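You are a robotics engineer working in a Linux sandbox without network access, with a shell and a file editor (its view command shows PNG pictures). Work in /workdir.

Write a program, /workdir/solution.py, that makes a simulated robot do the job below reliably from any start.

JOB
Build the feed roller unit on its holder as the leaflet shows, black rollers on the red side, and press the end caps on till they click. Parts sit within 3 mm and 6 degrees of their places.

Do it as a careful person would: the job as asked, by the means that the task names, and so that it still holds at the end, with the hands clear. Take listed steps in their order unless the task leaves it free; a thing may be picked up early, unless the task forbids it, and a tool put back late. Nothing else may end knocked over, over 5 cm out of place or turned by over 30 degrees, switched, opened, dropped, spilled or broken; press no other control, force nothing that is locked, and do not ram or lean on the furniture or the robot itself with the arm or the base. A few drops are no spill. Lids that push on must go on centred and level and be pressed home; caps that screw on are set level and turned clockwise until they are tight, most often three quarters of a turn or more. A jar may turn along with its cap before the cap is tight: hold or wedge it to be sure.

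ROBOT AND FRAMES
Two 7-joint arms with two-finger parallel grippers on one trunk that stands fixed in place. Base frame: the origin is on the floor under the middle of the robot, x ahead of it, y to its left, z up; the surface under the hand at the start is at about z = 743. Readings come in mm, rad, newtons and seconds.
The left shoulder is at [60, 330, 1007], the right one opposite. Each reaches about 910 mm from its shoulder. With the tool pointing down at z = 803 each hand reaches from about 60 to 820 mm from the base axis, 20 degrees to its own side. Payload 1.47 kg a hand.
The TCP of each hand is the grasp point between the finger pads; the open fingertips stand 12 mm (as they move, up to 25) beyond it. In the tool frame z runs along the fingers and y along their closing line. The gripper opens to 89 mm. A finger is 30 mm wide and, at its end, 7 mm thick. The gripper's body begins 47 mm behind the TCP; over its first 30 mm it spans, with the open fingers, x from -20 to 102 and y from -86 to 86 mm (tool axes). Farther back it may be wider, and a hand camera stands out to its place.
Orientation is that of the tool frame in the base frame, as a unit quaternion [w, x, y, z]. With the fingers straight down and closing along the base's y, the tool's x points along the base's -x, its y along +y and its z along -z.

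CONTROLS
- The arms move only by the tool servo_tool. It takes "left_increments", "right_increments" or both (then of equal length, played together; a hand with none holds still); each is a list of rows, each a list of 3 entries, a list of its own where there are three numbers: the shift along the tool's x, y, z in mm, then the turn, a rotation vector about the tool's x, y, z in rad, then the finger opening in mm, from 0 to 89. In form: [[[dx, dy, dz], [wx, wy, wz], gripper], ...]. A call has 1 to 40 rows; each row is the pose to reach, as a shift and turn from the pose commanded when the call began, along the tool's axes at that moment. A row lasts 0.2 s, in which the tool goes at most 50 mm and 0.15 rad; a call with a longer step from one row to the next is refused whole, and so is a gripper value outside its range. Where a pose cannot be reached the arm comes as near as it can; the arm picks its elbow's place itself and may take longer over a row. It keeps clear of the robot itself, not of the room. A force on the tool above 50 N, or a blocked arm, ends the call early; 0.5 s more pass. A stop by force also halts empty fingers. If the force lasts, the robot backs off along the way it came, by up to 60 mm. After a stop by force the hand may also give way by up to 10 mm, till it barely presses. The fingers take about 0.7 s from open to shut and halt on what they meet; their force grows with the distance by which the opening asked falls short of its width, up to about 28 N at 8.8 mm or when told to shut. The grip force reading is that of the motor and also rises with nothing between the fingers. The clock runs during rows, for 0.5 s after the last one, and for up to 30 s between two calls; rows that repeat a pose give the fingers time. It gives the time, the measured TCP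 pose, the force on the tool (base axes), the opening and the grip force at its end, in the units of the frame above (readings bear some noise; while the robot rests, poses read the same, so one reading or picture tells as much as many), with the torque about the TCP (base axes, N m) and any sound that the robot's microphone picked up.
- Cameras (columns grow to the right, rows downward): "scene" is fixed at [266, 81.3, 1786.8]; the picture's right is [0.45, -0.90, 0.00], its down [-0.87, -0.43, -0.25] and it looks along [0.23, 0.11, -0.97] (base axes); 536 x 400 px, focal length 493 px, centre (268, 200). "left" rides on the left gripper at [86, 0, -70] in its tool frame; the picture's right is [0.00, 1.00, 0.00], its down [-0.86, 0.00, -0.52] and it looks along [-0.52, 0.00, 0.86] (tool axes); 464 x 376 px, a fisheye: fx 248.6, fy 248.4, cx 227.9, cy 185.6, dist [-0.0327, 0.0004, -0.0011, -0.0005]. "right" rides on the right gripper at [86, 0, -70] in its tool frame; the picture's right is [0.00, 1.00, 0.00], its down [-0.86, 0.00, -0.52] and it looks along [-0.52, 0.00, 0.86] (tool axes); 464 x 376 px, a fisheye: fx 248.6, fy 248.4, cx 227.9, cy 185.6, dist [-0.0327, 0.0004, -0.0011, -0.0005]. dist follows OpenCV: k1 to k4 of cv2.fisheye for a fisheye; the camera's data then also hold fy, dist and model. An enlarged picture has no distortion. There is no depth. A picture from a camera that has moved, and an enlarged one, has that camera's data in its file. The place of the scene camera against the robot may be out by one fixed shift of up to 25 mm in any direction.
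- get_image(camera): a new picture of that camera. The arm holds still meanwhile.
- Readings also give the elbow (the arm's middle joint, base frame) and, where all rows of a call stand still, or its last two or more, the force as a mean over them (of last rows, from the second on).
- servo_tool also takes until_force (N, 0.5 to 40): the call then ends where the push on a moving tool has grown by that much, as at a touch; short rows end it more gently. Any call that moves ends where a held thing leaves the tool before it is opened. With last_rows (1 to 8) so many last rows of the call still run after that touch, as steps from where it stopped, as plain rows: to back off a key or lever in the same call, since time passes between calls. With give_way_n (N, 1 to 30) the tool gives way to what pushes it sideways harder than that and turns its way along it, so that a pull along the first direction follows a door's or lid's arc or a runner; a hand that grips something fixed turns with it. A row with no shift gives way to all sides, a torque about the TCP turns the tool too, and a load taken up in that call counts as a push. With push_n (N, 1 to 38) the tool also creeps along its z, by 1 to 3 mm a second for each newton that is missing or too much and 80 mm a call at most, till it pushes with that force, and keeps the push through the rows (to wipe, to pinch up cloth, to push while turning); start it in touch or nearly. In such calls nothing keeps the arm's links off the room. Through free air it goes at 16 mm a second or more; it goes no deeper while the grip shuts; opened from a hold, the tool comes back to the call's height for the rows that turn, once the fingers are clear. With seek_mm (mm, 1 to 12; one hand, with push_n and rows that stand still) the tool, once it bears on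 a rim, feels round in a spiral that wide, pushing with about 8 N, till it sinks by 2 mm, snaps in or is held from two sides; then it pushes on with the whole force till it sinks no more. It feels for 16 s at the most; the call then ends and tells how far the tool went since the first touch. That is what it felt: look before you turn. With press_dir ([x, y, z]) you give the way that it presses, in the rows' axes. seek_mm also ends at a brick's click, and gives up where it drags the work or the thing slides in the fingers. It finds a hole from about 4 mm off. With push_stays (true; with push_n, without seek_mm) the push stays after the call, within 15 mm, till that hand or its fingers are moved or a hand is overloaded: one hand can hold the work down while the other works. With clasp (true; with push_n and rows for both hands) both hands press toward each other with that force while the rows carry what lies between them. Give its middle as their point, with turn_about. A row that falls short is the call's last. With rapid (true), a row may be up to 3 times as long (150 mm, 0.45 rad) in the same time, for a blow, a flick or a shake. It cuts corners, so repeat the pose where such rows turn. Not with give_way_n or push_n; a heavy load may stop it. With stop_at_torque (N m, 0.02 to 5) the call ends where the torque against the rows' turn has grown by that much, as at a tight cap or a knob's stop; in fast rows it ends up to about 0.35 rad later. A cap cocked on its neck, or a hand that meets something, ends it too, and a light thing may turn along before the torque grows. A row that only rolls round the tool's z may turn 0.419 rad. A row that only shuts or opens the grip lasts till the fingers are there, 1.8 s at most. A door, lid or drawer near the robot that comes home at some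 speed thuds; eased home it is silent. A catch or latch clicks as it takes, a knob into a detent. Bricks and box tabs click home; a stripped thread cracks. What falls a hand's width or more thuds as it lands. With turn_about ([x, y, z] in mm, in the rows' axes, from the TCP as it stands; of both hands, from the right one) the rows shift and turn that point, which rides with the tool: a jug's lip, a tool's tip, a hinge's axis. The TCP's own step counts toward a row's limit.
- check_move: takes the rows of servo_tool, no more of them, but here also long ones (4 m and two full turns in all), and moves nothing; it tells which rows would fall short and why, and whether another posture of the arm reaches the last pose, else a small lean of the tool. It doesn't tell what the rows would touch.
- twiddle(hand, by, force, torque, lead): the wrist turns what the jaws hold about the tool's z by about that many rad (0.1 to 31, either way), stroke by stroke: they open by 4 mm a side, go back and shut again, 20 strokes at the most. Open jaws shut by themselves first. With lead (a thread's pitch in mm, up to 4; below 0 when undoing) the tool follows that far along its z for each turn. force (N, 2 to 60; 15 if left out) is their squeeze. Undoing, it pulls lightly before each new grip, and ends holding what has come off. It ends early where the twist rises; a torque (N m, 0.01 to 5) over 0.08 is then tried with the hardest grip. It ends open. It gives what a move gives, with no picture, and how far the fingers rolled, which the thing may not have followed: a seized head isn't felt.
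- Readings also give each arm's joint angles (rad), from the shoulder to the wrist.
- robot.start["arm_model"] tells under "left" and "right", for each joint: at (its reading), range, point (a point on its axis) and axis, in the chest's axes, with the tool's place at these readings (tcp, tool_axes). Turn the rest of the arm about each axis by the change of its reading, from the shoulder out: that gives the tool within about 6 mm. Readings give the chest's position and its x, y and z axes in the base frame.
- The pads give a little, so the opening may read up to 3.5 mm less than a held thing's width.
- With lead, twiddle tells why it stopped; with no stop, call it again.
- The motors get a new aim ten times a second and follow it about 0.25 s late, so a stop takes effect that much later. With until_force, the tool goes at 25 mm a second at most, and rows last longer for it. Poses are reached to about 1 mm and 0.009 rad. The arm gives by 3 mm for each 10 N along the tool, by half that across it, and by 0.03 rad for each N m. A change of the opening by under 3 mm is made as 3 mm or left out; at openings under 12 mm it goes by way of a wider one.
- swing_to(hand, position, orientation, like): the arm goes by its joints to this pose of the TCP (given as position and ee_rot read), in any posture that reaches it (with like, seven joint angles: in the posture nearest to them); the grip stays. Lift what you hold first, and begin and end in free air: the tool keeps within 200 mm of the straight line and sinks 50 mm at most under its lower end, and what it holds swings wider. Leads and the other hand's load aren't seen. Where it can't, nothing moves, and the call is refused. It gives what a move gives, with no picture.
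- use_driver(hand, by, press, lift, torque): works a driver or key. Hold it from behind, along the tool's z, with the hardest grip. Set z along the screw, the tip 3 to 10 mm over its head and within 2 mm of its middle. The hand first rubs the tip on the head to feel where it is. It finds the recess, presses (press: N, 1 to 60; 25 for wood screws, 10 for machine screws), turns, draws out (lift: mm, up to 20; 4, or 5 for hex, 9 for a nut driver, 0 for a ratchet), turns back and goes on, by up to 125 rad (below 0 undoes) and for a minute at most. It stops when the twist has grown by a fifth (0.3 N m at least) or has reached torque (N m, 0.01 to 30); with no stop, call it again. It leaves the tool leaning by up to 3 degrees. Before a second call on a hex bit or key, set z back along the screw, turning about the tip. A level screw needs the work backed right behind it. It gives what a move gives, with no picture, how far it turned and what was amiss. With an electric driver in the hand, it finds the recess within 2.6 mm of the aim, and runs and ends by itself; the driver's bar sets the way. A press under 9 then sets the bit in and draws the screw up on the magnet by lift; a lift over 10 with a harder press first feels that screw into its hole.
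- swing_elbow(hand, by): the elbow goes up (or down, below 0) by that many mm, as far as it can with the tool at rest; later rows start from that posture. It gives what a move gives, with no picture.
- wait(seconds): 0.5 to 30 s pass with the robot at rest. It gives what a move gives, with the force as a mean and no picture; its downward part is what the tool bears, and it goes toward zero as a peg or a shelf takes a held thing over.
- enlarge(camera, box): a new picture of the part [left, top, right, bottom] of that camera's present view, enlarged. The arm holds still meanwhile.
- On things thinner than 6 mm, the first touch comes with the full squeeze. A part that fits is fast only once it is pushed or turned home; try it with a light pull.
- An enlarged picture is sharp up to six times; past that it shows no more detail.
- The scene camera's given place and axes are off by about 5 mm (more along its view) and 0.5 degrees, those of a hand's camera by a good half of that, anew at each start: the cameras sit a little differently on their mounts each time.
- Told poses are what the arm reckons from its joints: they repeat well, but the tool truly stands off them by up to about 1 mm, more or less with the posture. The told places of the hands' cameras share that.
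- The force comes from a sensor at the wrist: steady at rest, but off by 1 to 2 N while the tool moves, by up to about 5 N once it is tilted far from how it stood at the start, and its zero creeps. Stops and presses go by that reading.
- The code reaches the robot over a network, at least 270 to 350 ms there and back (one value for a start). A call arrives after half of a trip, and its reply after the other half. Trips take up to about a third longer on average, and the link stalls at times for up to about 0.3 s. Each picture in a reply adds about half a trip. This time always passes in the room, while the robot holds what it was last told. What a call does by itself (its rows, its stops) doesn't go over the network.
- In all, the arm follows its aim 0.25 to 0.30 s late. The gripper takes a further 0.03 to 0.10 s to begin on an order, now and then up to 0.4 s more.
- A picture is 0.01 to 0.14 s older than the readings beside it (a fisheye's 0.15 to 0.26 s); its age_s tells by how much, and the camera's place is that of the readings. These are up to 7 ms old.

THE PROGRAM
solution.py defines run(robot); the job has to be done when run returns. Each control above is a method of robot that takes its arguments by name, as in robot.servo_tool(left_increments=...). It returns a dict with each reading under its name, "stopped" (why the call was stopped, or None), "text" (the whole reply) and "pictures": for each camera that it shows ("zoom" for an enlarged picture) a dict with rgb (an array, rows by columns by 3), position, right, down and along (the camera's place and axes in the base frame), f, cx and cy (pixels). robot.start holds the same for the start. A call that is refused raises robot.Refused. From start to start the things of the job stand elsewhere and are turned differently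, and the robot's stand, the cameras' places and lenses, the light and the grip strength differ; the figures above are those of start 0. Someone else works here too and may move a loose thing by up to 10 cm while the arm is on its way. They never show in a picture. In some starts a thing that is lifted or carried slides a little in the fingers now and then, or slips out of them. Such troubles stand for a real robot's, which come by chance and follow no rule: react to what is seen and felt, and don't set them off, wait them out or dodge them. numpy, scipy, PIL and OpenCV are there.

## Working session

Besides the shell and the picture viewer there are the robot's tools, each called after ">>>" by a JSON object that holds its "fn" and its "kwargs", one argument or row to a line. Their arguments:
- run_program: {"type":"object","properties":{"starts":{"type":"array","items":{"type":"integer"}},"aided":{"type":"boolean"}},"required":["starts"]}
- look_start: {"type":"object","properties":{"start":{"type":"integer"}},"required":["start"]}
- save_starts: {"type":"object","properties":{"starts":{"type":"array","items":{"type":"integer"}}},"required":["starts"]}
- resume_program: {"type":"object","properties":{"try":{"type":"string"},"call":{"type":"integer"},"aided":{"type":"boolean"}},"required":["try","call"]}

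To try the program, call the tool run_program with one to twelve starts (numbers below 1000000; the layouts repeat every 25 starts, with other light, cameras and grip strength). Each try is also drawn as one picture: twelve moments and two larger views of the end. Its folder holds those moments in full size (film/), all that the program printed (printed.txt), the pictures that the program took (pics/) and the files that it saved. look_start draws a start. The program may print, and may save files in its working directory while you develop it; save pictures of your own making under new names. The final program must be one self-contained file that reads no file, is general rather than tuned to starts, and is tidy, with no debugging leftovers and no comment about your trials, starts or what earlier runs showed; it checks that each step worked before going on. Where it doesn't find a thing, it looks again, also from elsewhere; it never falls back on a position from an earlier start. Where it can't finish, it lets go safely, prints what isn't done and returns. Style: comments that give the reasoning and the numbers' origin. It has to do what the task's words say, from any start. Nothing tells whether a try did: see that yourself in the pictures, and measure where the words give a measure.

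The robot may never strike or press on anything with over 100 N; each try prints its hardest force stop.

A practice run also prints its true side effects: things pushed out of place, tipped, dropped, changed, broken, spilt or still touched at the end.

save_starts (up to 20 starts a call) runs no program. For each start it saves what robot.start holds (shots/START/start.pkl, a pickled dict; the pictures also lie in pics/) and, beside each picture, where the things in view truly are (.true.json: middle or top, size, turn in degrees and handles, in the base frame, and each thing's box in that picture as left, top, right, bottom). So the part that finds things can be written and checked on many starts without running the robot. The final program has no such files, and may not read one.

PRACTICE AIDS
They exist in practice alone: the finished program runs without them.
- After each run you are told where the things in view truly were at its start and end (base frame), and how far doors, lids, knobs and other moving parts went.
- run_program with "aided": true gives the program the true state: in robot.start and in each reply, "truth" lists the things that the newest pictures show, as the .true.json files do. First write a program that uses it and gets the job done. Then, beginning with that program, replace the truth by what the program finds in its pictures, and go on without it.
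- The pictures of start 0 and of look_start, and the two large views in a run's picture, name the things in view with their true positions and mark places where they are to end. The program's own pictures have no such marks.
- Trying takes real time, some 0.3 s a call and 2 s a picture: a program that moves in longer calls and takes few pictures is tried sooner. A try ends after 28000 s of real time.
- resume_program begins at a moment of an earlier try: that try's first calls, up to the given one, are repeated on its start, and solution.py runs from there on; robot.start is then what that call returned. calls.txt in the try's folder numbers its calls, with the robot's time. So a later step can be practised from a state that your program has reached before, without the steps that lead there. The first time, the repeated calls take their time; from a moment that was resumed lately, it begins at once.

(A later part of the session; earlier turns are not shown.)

```bash
cd /workdir && ls -la . src dev runs && cat build.sh && cat src/a_head.py src/b_vision.py
```

```text
.:
total 72
drwxr-xr-x  9 agent agent  4096 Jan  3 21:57 .
drwxr-xr-x 22 root  root   4096 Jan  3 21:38 ..
-rwxr-xr-x  1 agent agent   116 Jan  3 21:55 build.sh
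drwxr-xr-x  2 agent agent  4096 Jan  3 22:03 dev
drwxr-xr-x  2 agent agent  4096 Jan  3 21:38 pics
drwxr-xr-x 11 agent agent  4096 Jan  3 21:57 runs
drwxr-xr-x 27 agent agent  4096 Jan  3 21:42 shots
-rw-r--r--  1 agent agent 28435 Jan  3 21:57 solution.py
drwxr-xr-x  2 agent agent  4096 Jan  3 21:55 src
drwxr-xr-x  3 agent agent  4096 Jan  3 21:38 start0
drwxr-xr-x  2 agent agent  4096 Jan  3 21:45 tmp

dev:
total 56
drwxr-xr-x 2 agent agent 4096 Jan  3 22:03 .
drwxr-xr-x 9 agent agent 4096 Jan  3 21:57 ..
-rw-r--r-- 1 agent agent 1548 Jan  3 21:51 layouts.py
-rw-r--r-- 1 agent agent 3569 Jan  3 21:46 lib0.py
-rw-r--r-- 1 agent agent 1531 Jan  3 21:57 load.py
-rw-r--r-- 1 agent agent 2122 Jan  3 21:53 m1.py
-rw-r--r-- 1 agent agent 2440 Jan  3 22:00 m2.py
-rw-r--r-- 1 agent agent  769 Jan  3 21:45 mont.py
-rw-r--r-- 1 agent agent 1940 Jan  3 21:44 p1.py
-rw-r--r-- 1 agent agent 1693 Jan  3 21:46 p2.py
-rw-r--r-- 1 agent agent  993 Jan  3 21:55 p3.py
-rw-r--r-- 1 agent agent 1651 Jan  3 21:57 p4.py
-rw-r--r-- 1 agent agent  702 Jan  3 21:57 rec.py
-rw-r--r-- 1 agent agent 1042 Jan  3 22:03 t_det.py

runs:
total 44
drwxr-xr-x 11 agent agent 4096 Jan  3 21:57 .
drwxr-xr-x  9 agent agent 4096 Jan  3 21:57 ..
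drwxr-xr-x  4 agent agent 4096 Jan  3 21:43 003_start2
drwxr-xr-x  4 agent agent 4096 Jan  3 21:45 004_start0
drwxr-xr-x  4 agent agent 4096 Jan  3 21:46 005_start17
drwxr-xr-x  4 agent agent 4096 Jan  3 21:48 006_start17
drwxr-xr-x  4 agent agent 4096 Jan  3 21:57 007_start19
drwxr-xr-x  4 agent agent 4096 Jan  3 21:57 007_start2
drwxr-xr-x  4 agent agent 4096 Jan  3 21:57 007_start21
drwxr-xr-x  4 agent agent 4096 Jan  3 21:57 007_start4
drwxr-xr-x  4 agent agent 4096 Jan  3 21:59 008_start0

src:
total 60
drwxr-xr-x 2 agent agent  4096 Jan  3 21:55 .
drwxr-xr-x 9 agent agent  4096 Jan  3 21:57 ..
-rw-r--r-- 1 agent agent   280 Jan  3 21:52 a_head.py
-rw-r--r-- 1 agent agent 11621 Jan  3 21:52 b_vision.py
-rw-r--r-- 1 agent agent  8493 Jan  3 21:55 c_arm.py
-rw-r--r-- 1 agent agent  6571 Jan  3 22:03 d_parts.py
-rw-r--r-- 1 agent agent  8437 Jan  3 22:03 e_find.py
-rw-r--r-- 1 agent agent  2268 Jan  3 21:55 g_job.py
#!/bin/sh
cd /workdir; cat src/*.py "$@" > solution.py; python3 -m py_compile solution.py; rm -rf __pycache__; date
"""Builds the feed roller unit on its holder."""
from functools import cached_property

import cv2
import numpy as np
from scipy.ndimage import map_coordinates
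from scipy.optimize import least_squares
from scipy.spatial import cKDTree
from scipy.spatial.transform import Rotation


# --------------------------------------------------------------------------------------
# Geometry and pictures
# --------------------------------------------------------------------------------------

UP = np.array([0.0, 0.0, 1.0])


def unit(v):
    return v / np.maximum(np.linalg.norm(v, axis=-1, keepdims=True), 1e-9)


def wrap(angle):
    return (angle + np.pi) % (2 * np.pi) - np.pi


def heading(v):
    return np.arctan2(v[1], v[0])


def turn(vector):
    return Rotation.from_rotvec(vector).as_matrix()


def turn_z(angle):
    c, s = np.cos(angle), np.sin(angle)
    return np.array([[c, -s, 0.0], [s, c, 0.0], [0.0, 0.0, 1.0]])


class Pose:
    """A place and three axes (the columns of R)."""

    def __init__(self, p=(0.0, 0.0, 0.0), R=None):
        self.p = np.array(p, float)
        self.R = np.eye(3) if R is None else R

    def __call__(self, points):
        return np.asarray(points, float) @ self.R.T + self.p

    def __mul__(self, other):
        return Pose(self(other.p), self.R @ other.R)

    def inverse(self):
        return Pose(-self.p @ self.R, self.R.T)

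    def local(self, points):
        return (np.asarray(points, float) - self.p) @ self.R

    def moved(self, shift):
        return Pose(self.p + shift, self.R)

    def nudged(self, change):
        """Shifted by change[:3] and turned by change[3:] about its own place, in outer axes."""
        return Pose(self.p + change[:3], turn(change[3:]) @ self.R)

    def tilt(self):
        return np.arccos(np.clip(self.R[2, 2], -1, 1))


class Picture:
    """A picture with its camera; `mount` corrects the told place of that camera."""

    def __init__(self, data, mount=None):
        self.told = Pose(data["position"], np.column_stack([data["right"], data["down"], data["along"]]))
        self.eye = self.told * mount if mount else self.told
        self.rgb = np.asarray(data["rgb"])
        self.size = np.array(self.rgb.shape[1::-1])
        self.f = np.array([data["f"], data.get("fy", data["f"])])
        # The told centre counts from the picture's corner, array indices from a pixel's middle.
        self.centre = np.array([data["cx"], data["cy"]]) - 0.5
        self.dist = data["dist"] if data.get("model") == "fisheye" else None

    def _stretch(self, angle):
        return 1 + sum(k * angle ** (2 * i + 2) for i, k in enumerate(self.dist))

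    def project(self, points, eye=None):
        q = (eye or self.eye).local(points)
        if self.dist is None:
            return self.centre + self.f * q[..., :2] / np.maximum(q[..., 2:], 1e-3)
        angle = np.arctan2(np.linalg.norm(q[..., :2], axis=-1, keepdims=True), q[..., 2:])
        angle = np.minimum(angle, 1.5)
        return self.centre + self.f * unit(q[..., :2]) * angle * self._stretch(angle)

    def rays(self, pixels):
        q = (np.asarray(pixels, float) - self.centre) / self.f
        ahead = np.ones_like(q[..., :1])
        if self.dist is not None:
            angle = bent = np.linalg.norm(q, axis=-1, keepdims=True)
            for _ in range(5):
                angle = bent / self._stretch(angle)
            q, ahead = unit(q) * np.sin(angle), np.cos(angle)
        return unit(np.concatenate([q, ahead], -1)) @ self.eye.R.T

    def on_plane(self, pixels, point, normal=UP):
        rays = self.rays(pixels)
        return self.eye.p + rays * ((point - self.eye.p) @ normal / (rays @ normal))[..., None]

    def scale(self, point):
        """Pixels for each mm at that point."""
        return self.f[0] / self.eye.local(point)[2]

    def inside(self, pixels, margin=2):
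        return np.all((pixels >= margin) & (pixels <= self.size - 1 - margin), -1)

    def colours(self, points):
        """The colours seen at those points; NaN outside the picture."""
        pixels = self.project(points)
        at = np.clip(np.round(pixels), 0, self.size - 1).astype(int)
        return np.where(self.inside(pixels, 0)[..., None], self.rgb[at[..., 1], at[..., 0]], np.nan)

    @cached_property
    def edges(self):
        """Sub-pixel edge points and their normals, from the colour channel that shows each best."""
        # The square root evens out the contrast between dark and bright parts.
        smooth = cv2.GaussianBlur(np.sqrt(self.rgb.astype(np.float32) + 12) * 22, (0, 0), 1.1)
        gx, gy = (cv2.Sobel(smooth, cv2.CV_32F, i, 1 - i) for i in (1, 0))
        best = np.argmax(gx ** 2 + gy ** 2, 2)[..., None]
        gx, gy = (np.take_along_axis(g, best, 2)[..., 0] for g in (gx, gy))
        strength = np.hypot(gx, gy)
        # Most of a picture is plain, so a low quantile of the slope measures its grain.
        grain = max(np.percentile(strength, 35), 2.0)
        rows, cols = np.nonzero(cv2.Canny((8 * gx).astype(np.int16), (8 * gy).astype(np.int16),
                                          8 * 2.4 * grain, 8 * 4.2 * grain, L2gradient=True))
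        normals = unit(np.column_stack([gx[rows, cols], gy[rows, cols]]).astype(float))
        points = np.column_stack([cols, rows]).astype(float)
        before, at, after = (map_coordinates(strength, (points + s * normals).T[::-1], order=1)
                             for s in (-1, 0, 1))
        peak = np.clip(0.5 * (after - before) / np.maximum(2 * at - before - after, 1e-3), -0.7, 0.7)
        return points + peak[:, None] * normals, normals

    @cached_property
    def edge_tree(self):
        return cKDTree(self.edges[0])

    @cached_property
    def edge_gaps(self):
        """For each of 12 directions, the distance of each pixel to an edge that runs that way."""
        points, normals = self.edges
        at = np.clip(np.round(points), 0, self.size - 1).astype(int)
        gaps = []
        for angle in np.arange(12) * np.pi / 12:
            alike = np.abs(normals @ [np.cos(angle), np.sin(angle)]) > np.cos(np.radians(18))
            blank = np.ones(self.size[::-1], np.uint8)
            blank[at[alike, 1], at[alike, 0]] = 0
            gaps.append(np.minimum(cv2.distanceTransform(blank, cv2.DIST_L2, 3), 50))
        return gaps

    def draw(self, outline, pose):
        """Pixels and normals of an outline (points and tangents in a thing's own frame)."""
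        pixels = self.project(pose(outline[:, :3]))
        along = unit(self.project(pose(outline[:, :3] + 0.05 * outline[:, 3:])) - pixels)
        return pixels, np.column_stack([-along[:, 1], along[:, 0]])

    def pair(self, pixels, normals, gate):
        """For each drawn point the nearest edge point that runs the same way, and whether there is one."""
        points, edge_normals = self.edges
        if len(points) < 30 or not len(pixels):
            return pixels, np.zeros(len(pixels), bool)
        gap, index = self.edge_tree.query(pixels, k=20)
        gap[np.abs(np.einsum("nkd,nd->nk", edge_normals[index], normals)) < np.cos(np.radians(25))] = np.inf
        found = points[index[np.arange(len(index)), gap.argmin(1)]]
        across = np.abs(np.sum((found - pixels) * normals, 1))
        return found, (gap.min(1) < gate + 1) & (across < gate)

    def search(self, outline, pose, reach, slack=2.0, count=1):
        """Pixel shifts (up to `reach`) that lay the outline on edges, each with its share of support."""
        pixels, normals = self.draw(outline, pose)
        n = int(min(reach, self.size.max()))
        votes = np.zeros((2 * n + 1, 2 * n + 1), np.float32)
        bins = np.round(np.arctan2(normals[:, 1], normals[:, 0]) * 12 / np.pi).astype(int) % 12
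        near = {b: np.exp(-0.5 * (self.edge_gaps[b] / np.float32(slack)) ** 2) for b in set(bins)}
        for (x, y), b in zip(np.round(pixels).astype(int), bins):
            x0, y0 = max(x - n, 0), max(y - n, 0)
            x1, y1 = min(x + n + 1, self.size[0]), min(y + n + 1, self.size[1])
            if x1 > x0 and y1 > y0:
                votes[y0 - y + n:y1 - y + n, x0 - x + n:x1 - x + n] += near[b][y0:y1, x0:x1]
        peaks = []
        for _ in range(count):
            _, top, _, where = cv2.minMaxLoc(votes)
            peaks.append((np.array(where) - n, top / max(len(pixels), 1)))
            cv2.circle(votes, where, int(2 * slack) + 1, 0, -1)
        return peaks


def fit(pictures, shape, pose, freedom, gate=4.0):
    """Moves a shape till its outline lies on the pictures' edges. Gives its pose and its support.

    `shape(eye)` is the outline seen from a place in the thing's own frame. Each row of `freedom`
    is a way in which the pose may change (shift and turn), as large as that change is likely to be.
    The support is the share of the outline that ends within 1.2 px of an edge.
    """
    freedom = np.asarray(freedom, float)
    amounts = np.zeros(len(freedom))
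    support = 0.0
    for width in (gate, gate, 0.7 * gate, 0.5 * gate, 2.0, 1.5, 1.2):
        now = pose.nudged(amounts @ freedom)
        slopes, misses, hits, total = [np.eye(len(freedom))], [-amounts], 0, 0
        for picture in pictures:
            outline = shape(now.local(picture.eye.p))
            pixels, normals = picture.draw(outline, now)
            found, good = picture.pair(pixels, normals, width)
            hits += good.sum()
            # An outline that is mostly out of view must not pass on a few points.
            total += max(picture.inside(pixels).sum(), 0.6 * len(pixels))
            miss = np.sum((found - pixels) * normals, 1)[good]
            weight = 1 / np.sqrt(1 + (2.5 * miss / width) ** 2)
            moved = [picture.project(now.nudged(1e-3 * way)(outline[good, :3])) for way in freedom]
            slopes.append(weight[:, None] * np.column_stack(
                [1e3 * np.sum((m - pixels[good]) * normals[good], 1) for m in moved]))
            misses.append(weight * miss)
        support = hits / max(total, 1)
        amounts += np.linalg.lstsq(np.vstack(slopes), np.concatenate(misses), rcond=None)[0]
    return pose.nudged(amounts @ freedom), support


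def locate(picture, shape, guesses, freedom, reach, slack=2.0, tries=3):
    """Looks for a shape within `reach` mm of each guessed pose, at the guess's height, and fits it."""
    starts = []
    for guess in guesses:
        outline = shape(guess.local(picture.eye.p))
        if len(outline) < 8:
            continue
        middle = guess(outline[:, :3].mean(0))
        for shift, share in picture.search(outline, guess, reach * abs(picture.scale(middle)), slack, tries):
            starts.append((share, guess.moved(picture.on_plane(picture.project(middle) + shift, middle) - middle)))
    starts.sort(key=lambda start: -start[0])
    fits = [fit([picture], shape, start, freedom, 2 * slack) for _, start in starts[:tries]]
    return max(fits, key=lambda result: result[1], default=(guesses[0], 0.0))


def shifts(size, *ways):
    return [np.r_[size * np.asarray(way, float), 0, 0, 0] for way in ways]


def turns(size, *axes):
    return [np.r_[0, 0, 0, size * np.asarray(axis, float)] for axis in axes]


SLIDE = shifts(10, (1, 0, 0), (0, 1, 0))


def circle(radius, z, x=0.0, count=36):
    a = (np.arange(count) + 0.5) * 2 * np.pi / count
    c, s = np.cos(a), np.sin(a)
    return np.column_stack([x + radius * c, radius * s, np.full(count, z), -s, c, 0 * a])


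def line(a, b, count):
    a, b = np.asarray(a, float), np.asarray(b, float)
    points = a + ((np.arange(count) + 0.5) / count)[:, None] * (b - a)
    return np.hstack([points, np.tile(unit(b - a), (count, 1))])


def rectangle(x0, x1, y0, y1, z, step):
    corners = np.array([(x0, y0, z), (x1, y0, z), (x1, y1, z), (x0, y1, z)], float)
    return np.vstack([line(a, b, int(np.linalg.norm(b - a) / step) + 1)
                      for a, b in zip(corners, np.roll(corners, -1, 0))])
```

```bash
cd /workdir && cat src/c_arm.py src/d_parts.py
```

```text
# --------------------------------------------------------------------------------------
# Arms
# --------------------------------------------------------------------------------------
# A stance of the tool is (x, y, z, azimuth, lean). The azimuth is the side on which the hand's
# camera stands; the lean tips the fingers toward that side. The pads stay upright at any lean,
# so a leaning hand still holds a part upright, and it reaches up to 140 mm farther.

# From arm_model: shoulder to wrist when stretched, and the wrist's place behind and beside the TCP.
ARM_LENGTH, WRIST_BEHIND, WRIST_BESIDE = 648.9, 247.0, 76.0
# The last joint turns 175 degrees either way from "camera outward"; the elbow's swing uses up 35.
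MAX_TWIST = np.radians(140)
# The camera looks 31 degrees across the fingers, so at this lean it looks straight down.
PLUMB_LEAN = np.radians(31.1)


class Trouble(Exception):
    """A step did not work out."""


def tool_pose(stance):
    c, s = np.cos(stance[4]), np.sin(stance[4])
    return Pose(stance[:3], turn_z(stance[3]) @ np.array([[c, 0, s], [0, -1, 0], [s, 0, -c]]))


def stance_for(point, in_tool, azimuth, lean):
    """The stance that brings a point of the tool frame to a point of the room."""
    axes = tool_pose([0, 0, 0, azimuth, lean]).R
    return np.r_[point - axes @ np.asarray(in_tool, float), azimuth, lean]


def raised(stance, height):
    return stance + [0, 0, height, 0, 0]


def finger_length(opening):
    """Fingertips beyond the TCP: they swing on 57 mm links, from 25 mm at 16 mm open to 12 at 89."""
    return np.sqrt(57.0 ** 2 - ((opening - 16) / 2) ** 2) - 32.0


def hand_boxes(inner, outer):
    """The hand as boxes (x0, x1, |y|0, |y|1, z0, z1), its fingers anywhere between two openings.

    Sizes are from the robot's description and from side views of the gripper.
    """
    tip, a, b = finger_length(inner), inner / 2, outer / 2
    return np.array([
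        (-15, 15, a, b + 7, tip - 13, tip),  # fingertips
        (-15, 15, a, b + 14, tip - 42, tip - 12),  # fingers
        (-17, 17, a, b + 21, tip - 56, tip - 41),  # hinges
        (-17, 17, a, b + 39, tip - 66, tip - 54),  # links
        (-17, 17, a, 57 + 0.34 * outer, -100, tip - 64),  # knuckles
        (-34, 34, 0, 56, -160, -47),  # body
        (-59, -33, 0, 20, -128, -84),  # box on its back
        (33, 85, 0, 10, -135, -82),  # camera strut
        (72, 116, 0, 18, -102, -60),  # camera
        (-50, 50, 0, 55, -300, -160),  # flange and wrist
    ], float)


class Arm:
    def __init__(self, cell, side):
        self.cell, self.side = cell, side
        self.sign = 1 if side == "left" else -1
        self.shoulder = np.add(cell.readings["chest position"], [60.0, 330.0 * self.sign, 0.0])
        self.opening = 89.0
        self.lens = Picture(cell.call("get_image", camera=side)["pictures"][side])
        self.told_mount = self.pose.inverse() * self.lens.told
        self.mount = Pose()  # correction of the told camera, found by calibration
        self.holder = None  # the holder's pose as this arm's joints reckon it

    def reading(self, name):
        return np.array(self.cell.readings[f"{self.side}_{name}"], float)

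    @property
    def pose(self):
        return Pose(self.reading("position"), Rotation.from_quat(np.roll(self.reading("ee_rot"), -1)).as_matrix())

    @property
    def stance(self):
        pose = self.pose
        azimuth = heading(pose.R[:, 1]) + np.pi / 2
        # The last joint tells on which side of its stop the hand is, and so which way it can turn.
        about = heading(pose.p - self.reading("elbow")) + self.sign * self.reading("joint angles")[6]
        return np.r_[pose.p, about + wrap(azimuth - about), np.arctan2(pose.R[2, 0], -pose.R[2, 2])]

    def outward(self, point):
        return heading(point[:2] - self.shoulder[:2])

    def unwound(self, stance):
        out = self.outward(stance)
        return np.r_[stance[:3], out + wrap(stance[3] - out), stance[4]]

    def wrist(self, stance):
        pose = tool_pose(stance)
        on_axis = pose([0, 0, -WRIST_BEHIND])
        back = self.shoulder - on_axis
        return on_axis + WRIST_BESIDE * unit(back - (back @ pose.R[:, 2]) * pose.R[:, 2])

    def slack(self, stance):
        """How much farther the arm could stretch."""
        return ARM_LENGTH - np.linalg.norm(self.wrist(stance) - self.shoulder)

    def reaches(self, stance, slack=14.0):
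        return self.slack(stance) > slack and abs(wrap(stance[3] - self.outward(stance))) < MAX_TWIST

    def within_reach(self, stance):
        """The stance, drawn level toward the shoulder as far as is needed to reach it."""
        stance = np.array(stance, float)
        for _ in range(4):
            stance[:2] += max(8.0 - self.slack(stance), 0) * unit(self.shoulder[:2] - stance[:2])
        return stance

    def path(self, stances, step=45.0):
        """One stance for each row: straight legs that start and end gently, so no corner is cut."""
        rows = []
        for a, b in zip(stances, stances[1:]):
            length = max(np.linalg.norm(b[:3] - a[:3]) / step, np.linalg.norm(b[3:] - a[3:]) / 0.135)
            speeds = np.ones(max(int(np.ceil(length)), 1))
            if step > 10 and length > 0.3:
                speeds = np.r_[0.4, np.ones(int(np.ceil(max(length - 0.8, 0)))), 0.4]
            rows += [self.within_reach(a + (b - a) * t) for t in np.cumsum(speeds) / speeds.sum()]
        return rows

    def play(self, stances, **options):
        """Runs the rows, in as many calls as they need. Tells whether all of them ran."""
        stances = list(stances)
        while stances:
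            start, rows, last = self.pose.inverse(), [], Pose()
            while stances and len(rows) < 40 and Rotation.from_matrix(last.R).magnitude() < 2.8:
                step = last.inverse() * start * tool_pose(stances[0])
                twist = Rotation.from_matrix(step.R).as_rotvec()
                # A row may go 50 mm and 0.15 rad; a longer step is split.
                parts = np.ceil(max(np.linalg.norm(step.p) / 49, np.linalg.norm(twist) / 0.145, 1))
                if parts == 1:
                    stances.pop(0)
                last = last * Pose(step.p / parts, turn(twist / parts))
                rows.append([last.p.tolist(), Rotation.from_matrix(last.R).as_rotvec().tolist(), float(self.opening)])
            if self.cell.call("servo_tool", **{f"{self.side}_increments": rows}, **options)["stopped"]:
                return False
        return True

    def move(self, *stances, step=45.0, settle=0, **options):
        rows = self.path([self.stance] + [self.unwound(s) for s in stances], step)
        return self.play(rows + rows[-1:] * settle, **options)

    def grip(self, opening):
        self.opening = opening
        self.cell.call("servo_tool", **{f"{self.side}_increments": [[[0, 0, 0], [0, 0, 0], float(opening)]] * 2})
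        return float(self.reading("width"))

    def snapshot(self):
        return Picture(self.cell.call("get_image", camera=self.side)["pictures"][self.side], self.mount)

    def zoom(self, points, margin):
        """An enlarged picture of those points and `margin` mm around them."""
        eye = self.pose * self.told_mount * self.mount
        around = margin * np.array([eye.R[:, 0], -eye.R[:, 0], eye.R[:, 1], -eye.R[:, 1]])
        pixels = self.lens.project((np.atleast_2d(points)[:, None] + around).reshape(-1, 3), eye)
        # A box under a sixth of the picture's width shows no more detail.
        half = np.clip(np.ptp(pixels, axis=0).max() / 2, self.lens.size[0] / 12, self.lens.size[1] / 2 - 1)
        middle = np.clip((pixels.min(0) + pixels.max(0)) / 2, half + 0.5, self.lens.size - half - 0.5)
        box = np.r_[middle - half, middle + half].tolist()
        return Picture(self.cell.call("enlarge", camera=self.side, box=box)["pictures"]["zoom"], self.mount)


class Cell:
    """The link to the robot, with its newest readings."""

    def __init__(self, robot):
        self.robot = robot
        self.readings = dict(robot.start)
        self.replies = []
        self.arms = [Arm(self, "left"), Arm(self, "right")]

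    def call(self, control, **arguments):
        try:
            reply = getattr(self.robot, control)(**arguments)
        except self.robot.Refused as refusal:
            raise Trouble(f"{control} was refused: {refusal}") from refusal
        self.readings.update(reply)
        self.replies.append(reply["text"])
        return reply


# --------------------------------------------------------------------------------------
# The things (sizes in mm, measured in calibrated close-ups)
# --------------------------------------------------------------------------------------
# The holder's frame lies in the middle of its top; x points to the red side, y to the red label.
HOLDER_HEIGHT, SHAFT_X = 26.0, 20.0
LABEL = np.array([38.0, 28.6, 0.0])
HOLDER_OUTLINE = np.vstack([rectangle(-75, 75, -40, 40, 0, 5), rectangle(5.8, 70.2, 19.9, 37.3, 0, 2.5),
                            circle(4.4, -1.6, SHAFT_X, 20), circle(4.4, -1.6, -SHAFT_X, 20)])
HOLDER_CORNERS = np.array([(x, y, 0) for x in (-75, 75) for y in (-40, 40)], float)


def holder_shape(_eye):
    return HOLDER_OUTLINE


def block_points(length, width, height):
    """Points over the top and the sides of a block, as obstacles (x, y, z, radius)."""
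    x, y = length / 2, width / 2
    rings = [rectangle(-x, x, -y, y, z, 6) for z in (height, height / 2)]
    rings += [rectangle(-x + d, x - d, -y + d, y - d, height, 12) for d in np.arange(12, y, 12)]
    return np.vstack(rings)[:, :4] * [1, 1, 1, 0]


class Kind:
    """A sort of thing. Its own frame lies in the middle of its underside, z up.

    `bands` says how its top looks: (from radius, to radius, colour, least share of that colour).
    """

    def __init__(self, name, count, width, height, bands):
        self.name, self.count, self.width, self.height, self.bands = name, count, width, height, bands

    def guesses(self, spot):
        """The poses that it may have when its bands are seen around that spot."""
        return [Pose(spot - self.height * UP)]


class Turned(Kind):
    """A round part, given by the (radius, height) of its rims from the bottom up."""

    def __init__(self, name, count, profile, bands=(), bore=True, toothed=False):
        self.profile = np.array(profile, float)
        super().__init__(name, count, 2 * self.profile[:, 0].max(), self.profile[-1, 1], bands)
        # Every bore is 9.4 mm wide, with a 1 mm chamfer.
        self.bore = np.array([(4.7, self.height - 1.05), (5.7, self.height)]) if bore else None
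        rims = ([] if toothed else list(profile)) + (list(self.bore) if bore else [])
        self.rims = np.vstack([circle(r, z, count=int(22 + 2 * r)) for r, z in rims])
        self.is_rod = self.height > 3 * self.width
        if self.is_rod:
            self.bulk = np.array([(0, 0, z, self.width / 2) for z in np.arange(self.height - 4, 0, -5)])
        else:
            self.bulk = np.vstack([circle(self.width / 2, z, count=int(0.7 * self.width))
                                   for z in (self.height, self.height / 2)])[:, :4] * [1, 1, 1, 0]

    def shape(self, eye):
        # A rim point is hidden if the line of sight passes through the part.
        sight = unit(eye - self.rims[:, :3])
        along = self.rims[:, None, :3] + sight[:, None] * np.geomspace(0.4, 60, 14)[:, None]
        r, z = np.hypot(along[..., 0], along[..., 1]), along[..., 2]
        solid = (z > 0) & (z < self.height) & (r < np.interp(z, *self.profile.T[::-1]) - 0.03)
        if self.bore is not None:
            solid &= r > np.interp(z, *self.bore.T[::-1]) + 0.03
        outline = [self.rims[~solid.any(1)]]
        if self.is_rod:
            for (r0, z0), (r1, z1) in zip(self.profile, self.profile[1:]):
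                if r0 == r1 and np.hypot(*eye[:2]) > 2 * r0:
                    for side in (-1, 1):
                        flank = turn_z(heading(eye) + side * np.arccos(r0 / np.hypot(*eye[:2])))[:, 0] * r0
                        outline.append(line(flank + z0 * UP, flank + z1 * UP, int(3 + (z1 - z0) / 5)))
        return np.vstack(outline)


class Block(Kind):
    """A rectangular thing; its bands lie around a point `mark_x` along its length."""
    is_rod = False

    def __init__(self, name, count, size, bands, mark_x=0.0, marks=()):
        super().__init__(name, count, size[1], size[2], bands)
        self.mark_x = mark_x
        self.outline = np.vstack([rectangle(-size[0] / 2, size[0] / 2, -size[1] / 2, size[1] / 2, size[2], 4), *marks])
        self.bulk = block_points(*size)

    def shape(self, _eye):
        return self.outline

    def guesses(self, spot):
        angles = np.radians(np.arange(0, 360 if self.mark_x else 180, 4))
        return [Pose(spot - turn_z(a) @ [self.mark_x, 0, self.height], turn_z(a)) for a in angles]


PILLAR_X = 54.0
STEEL = Turned("short steel spacer", 4, [(7.5, 0.4), (7.5, 9.4), (6.9, 10)],
               [(0, 3.5, "hollow", 0.7), (5.2, 7.2, "grey", 0.55), (9.5, 12, "mat", 0.5)])
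BRASS = Turned("long brass spacer", 2, [(7.5, 0.4), (7.5, 17.4), (6.9, 18)],
               [(0, 3.5, "hollow", 0.7), (5.2, 7.2, "gold", 0.6), (9.5, 12, "mat", 0.4)])
WHITE = Turned("white roller", 2, [(19.5, 1.1), (19.5, 20.9), (18.3, 22)],
               [(7, 12, "grey", 0.8), (13, 18, "white", 0.8), (22, 25, "mat", 0.3)])
BLACK = Turned("black roller", 2, [(19.5, 2.2), (19.5, 19.7), (18.4, 20.9), (12.7, 21.1), (12, 22)],
               [(7, 11, "grey", 0.75), (14, 18.5, "dark", 0.7), (22, 25, "mat", 0.3)])
YELLOW = Turned("yellow gear", 1, [(22, 0), (22, 12)],
                [(7, 13, "gold", 0.8), (16, 19.5, "gold", 0.8), (24, 27, "mat", 0.3)], toothed=True)
BLUE = Turned("blue gear", 1, [(14, 0), (14, 12)], [(6.5, 12.5, "blue", 0.8), (16, 19, "mat", 0.35)], toothed=True)
CAP = Turned("end cap", 2, [(8, 0.5), (8, 11.8), (5, 14.3)], [(0, 7, "red", 0.75), (10.5, 13, "mat", 0.4)], bore=False)
SHAFT = Turned("shaft", 2, [(3.5, 0), (4.5, 1), (4.5, 138.5), (3.5, 139.1), (3.5, 147), (2.5, 148.1)], bore=False)
PILLAR = Turned("pillar", 2, [(2.4, 0), (3.5, 1.1), (3.5, 10), (6, 10.4), (6, 92), (3.5, 92.5), (3.5, 99.6),
                              (2.4, 100.7)], bore=False)
PLATE = Block("bearing plate", 2, (132, 26, 12), [(6.3, 8, "gold", 0.5), (9.7, 12.3, "grey", 0.7)], SHAFT_X,
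              [circle(r, 12, side * x, 24) for r, x in ((8.5, SHAFT_X), (5.85, SHAFT_X), (4.85, PILLAR_X))
               for side in (-1, 1)])
RACK = Block("rack", 2, (100, 60, 34), [(0, 27, "white", 0.7), (61, 66, "mat", 0.35)])
ON_THE_MAT = (STEEL, BRASS, WHITE, BLACK, YELLOW, BLUE, CAP, PLATE, RACK)
# A rack holds a shaft and a pillar, this far from its middle and with their feet this high.
RACK_X, RACK_FLOOR = 24.0, 12.0
# The leaflet is an A3 board that leans back by 25 degrees.
LEAFLET_WIDTH = 420.0
LEAFLET_BULK = np.array([(x, -up * np.sin(0.42), up * np.cos(0.42), 8)
                         for x in np.linspace(-210, 210, 25) for up in np.linspace(0, 300, 18)])
```

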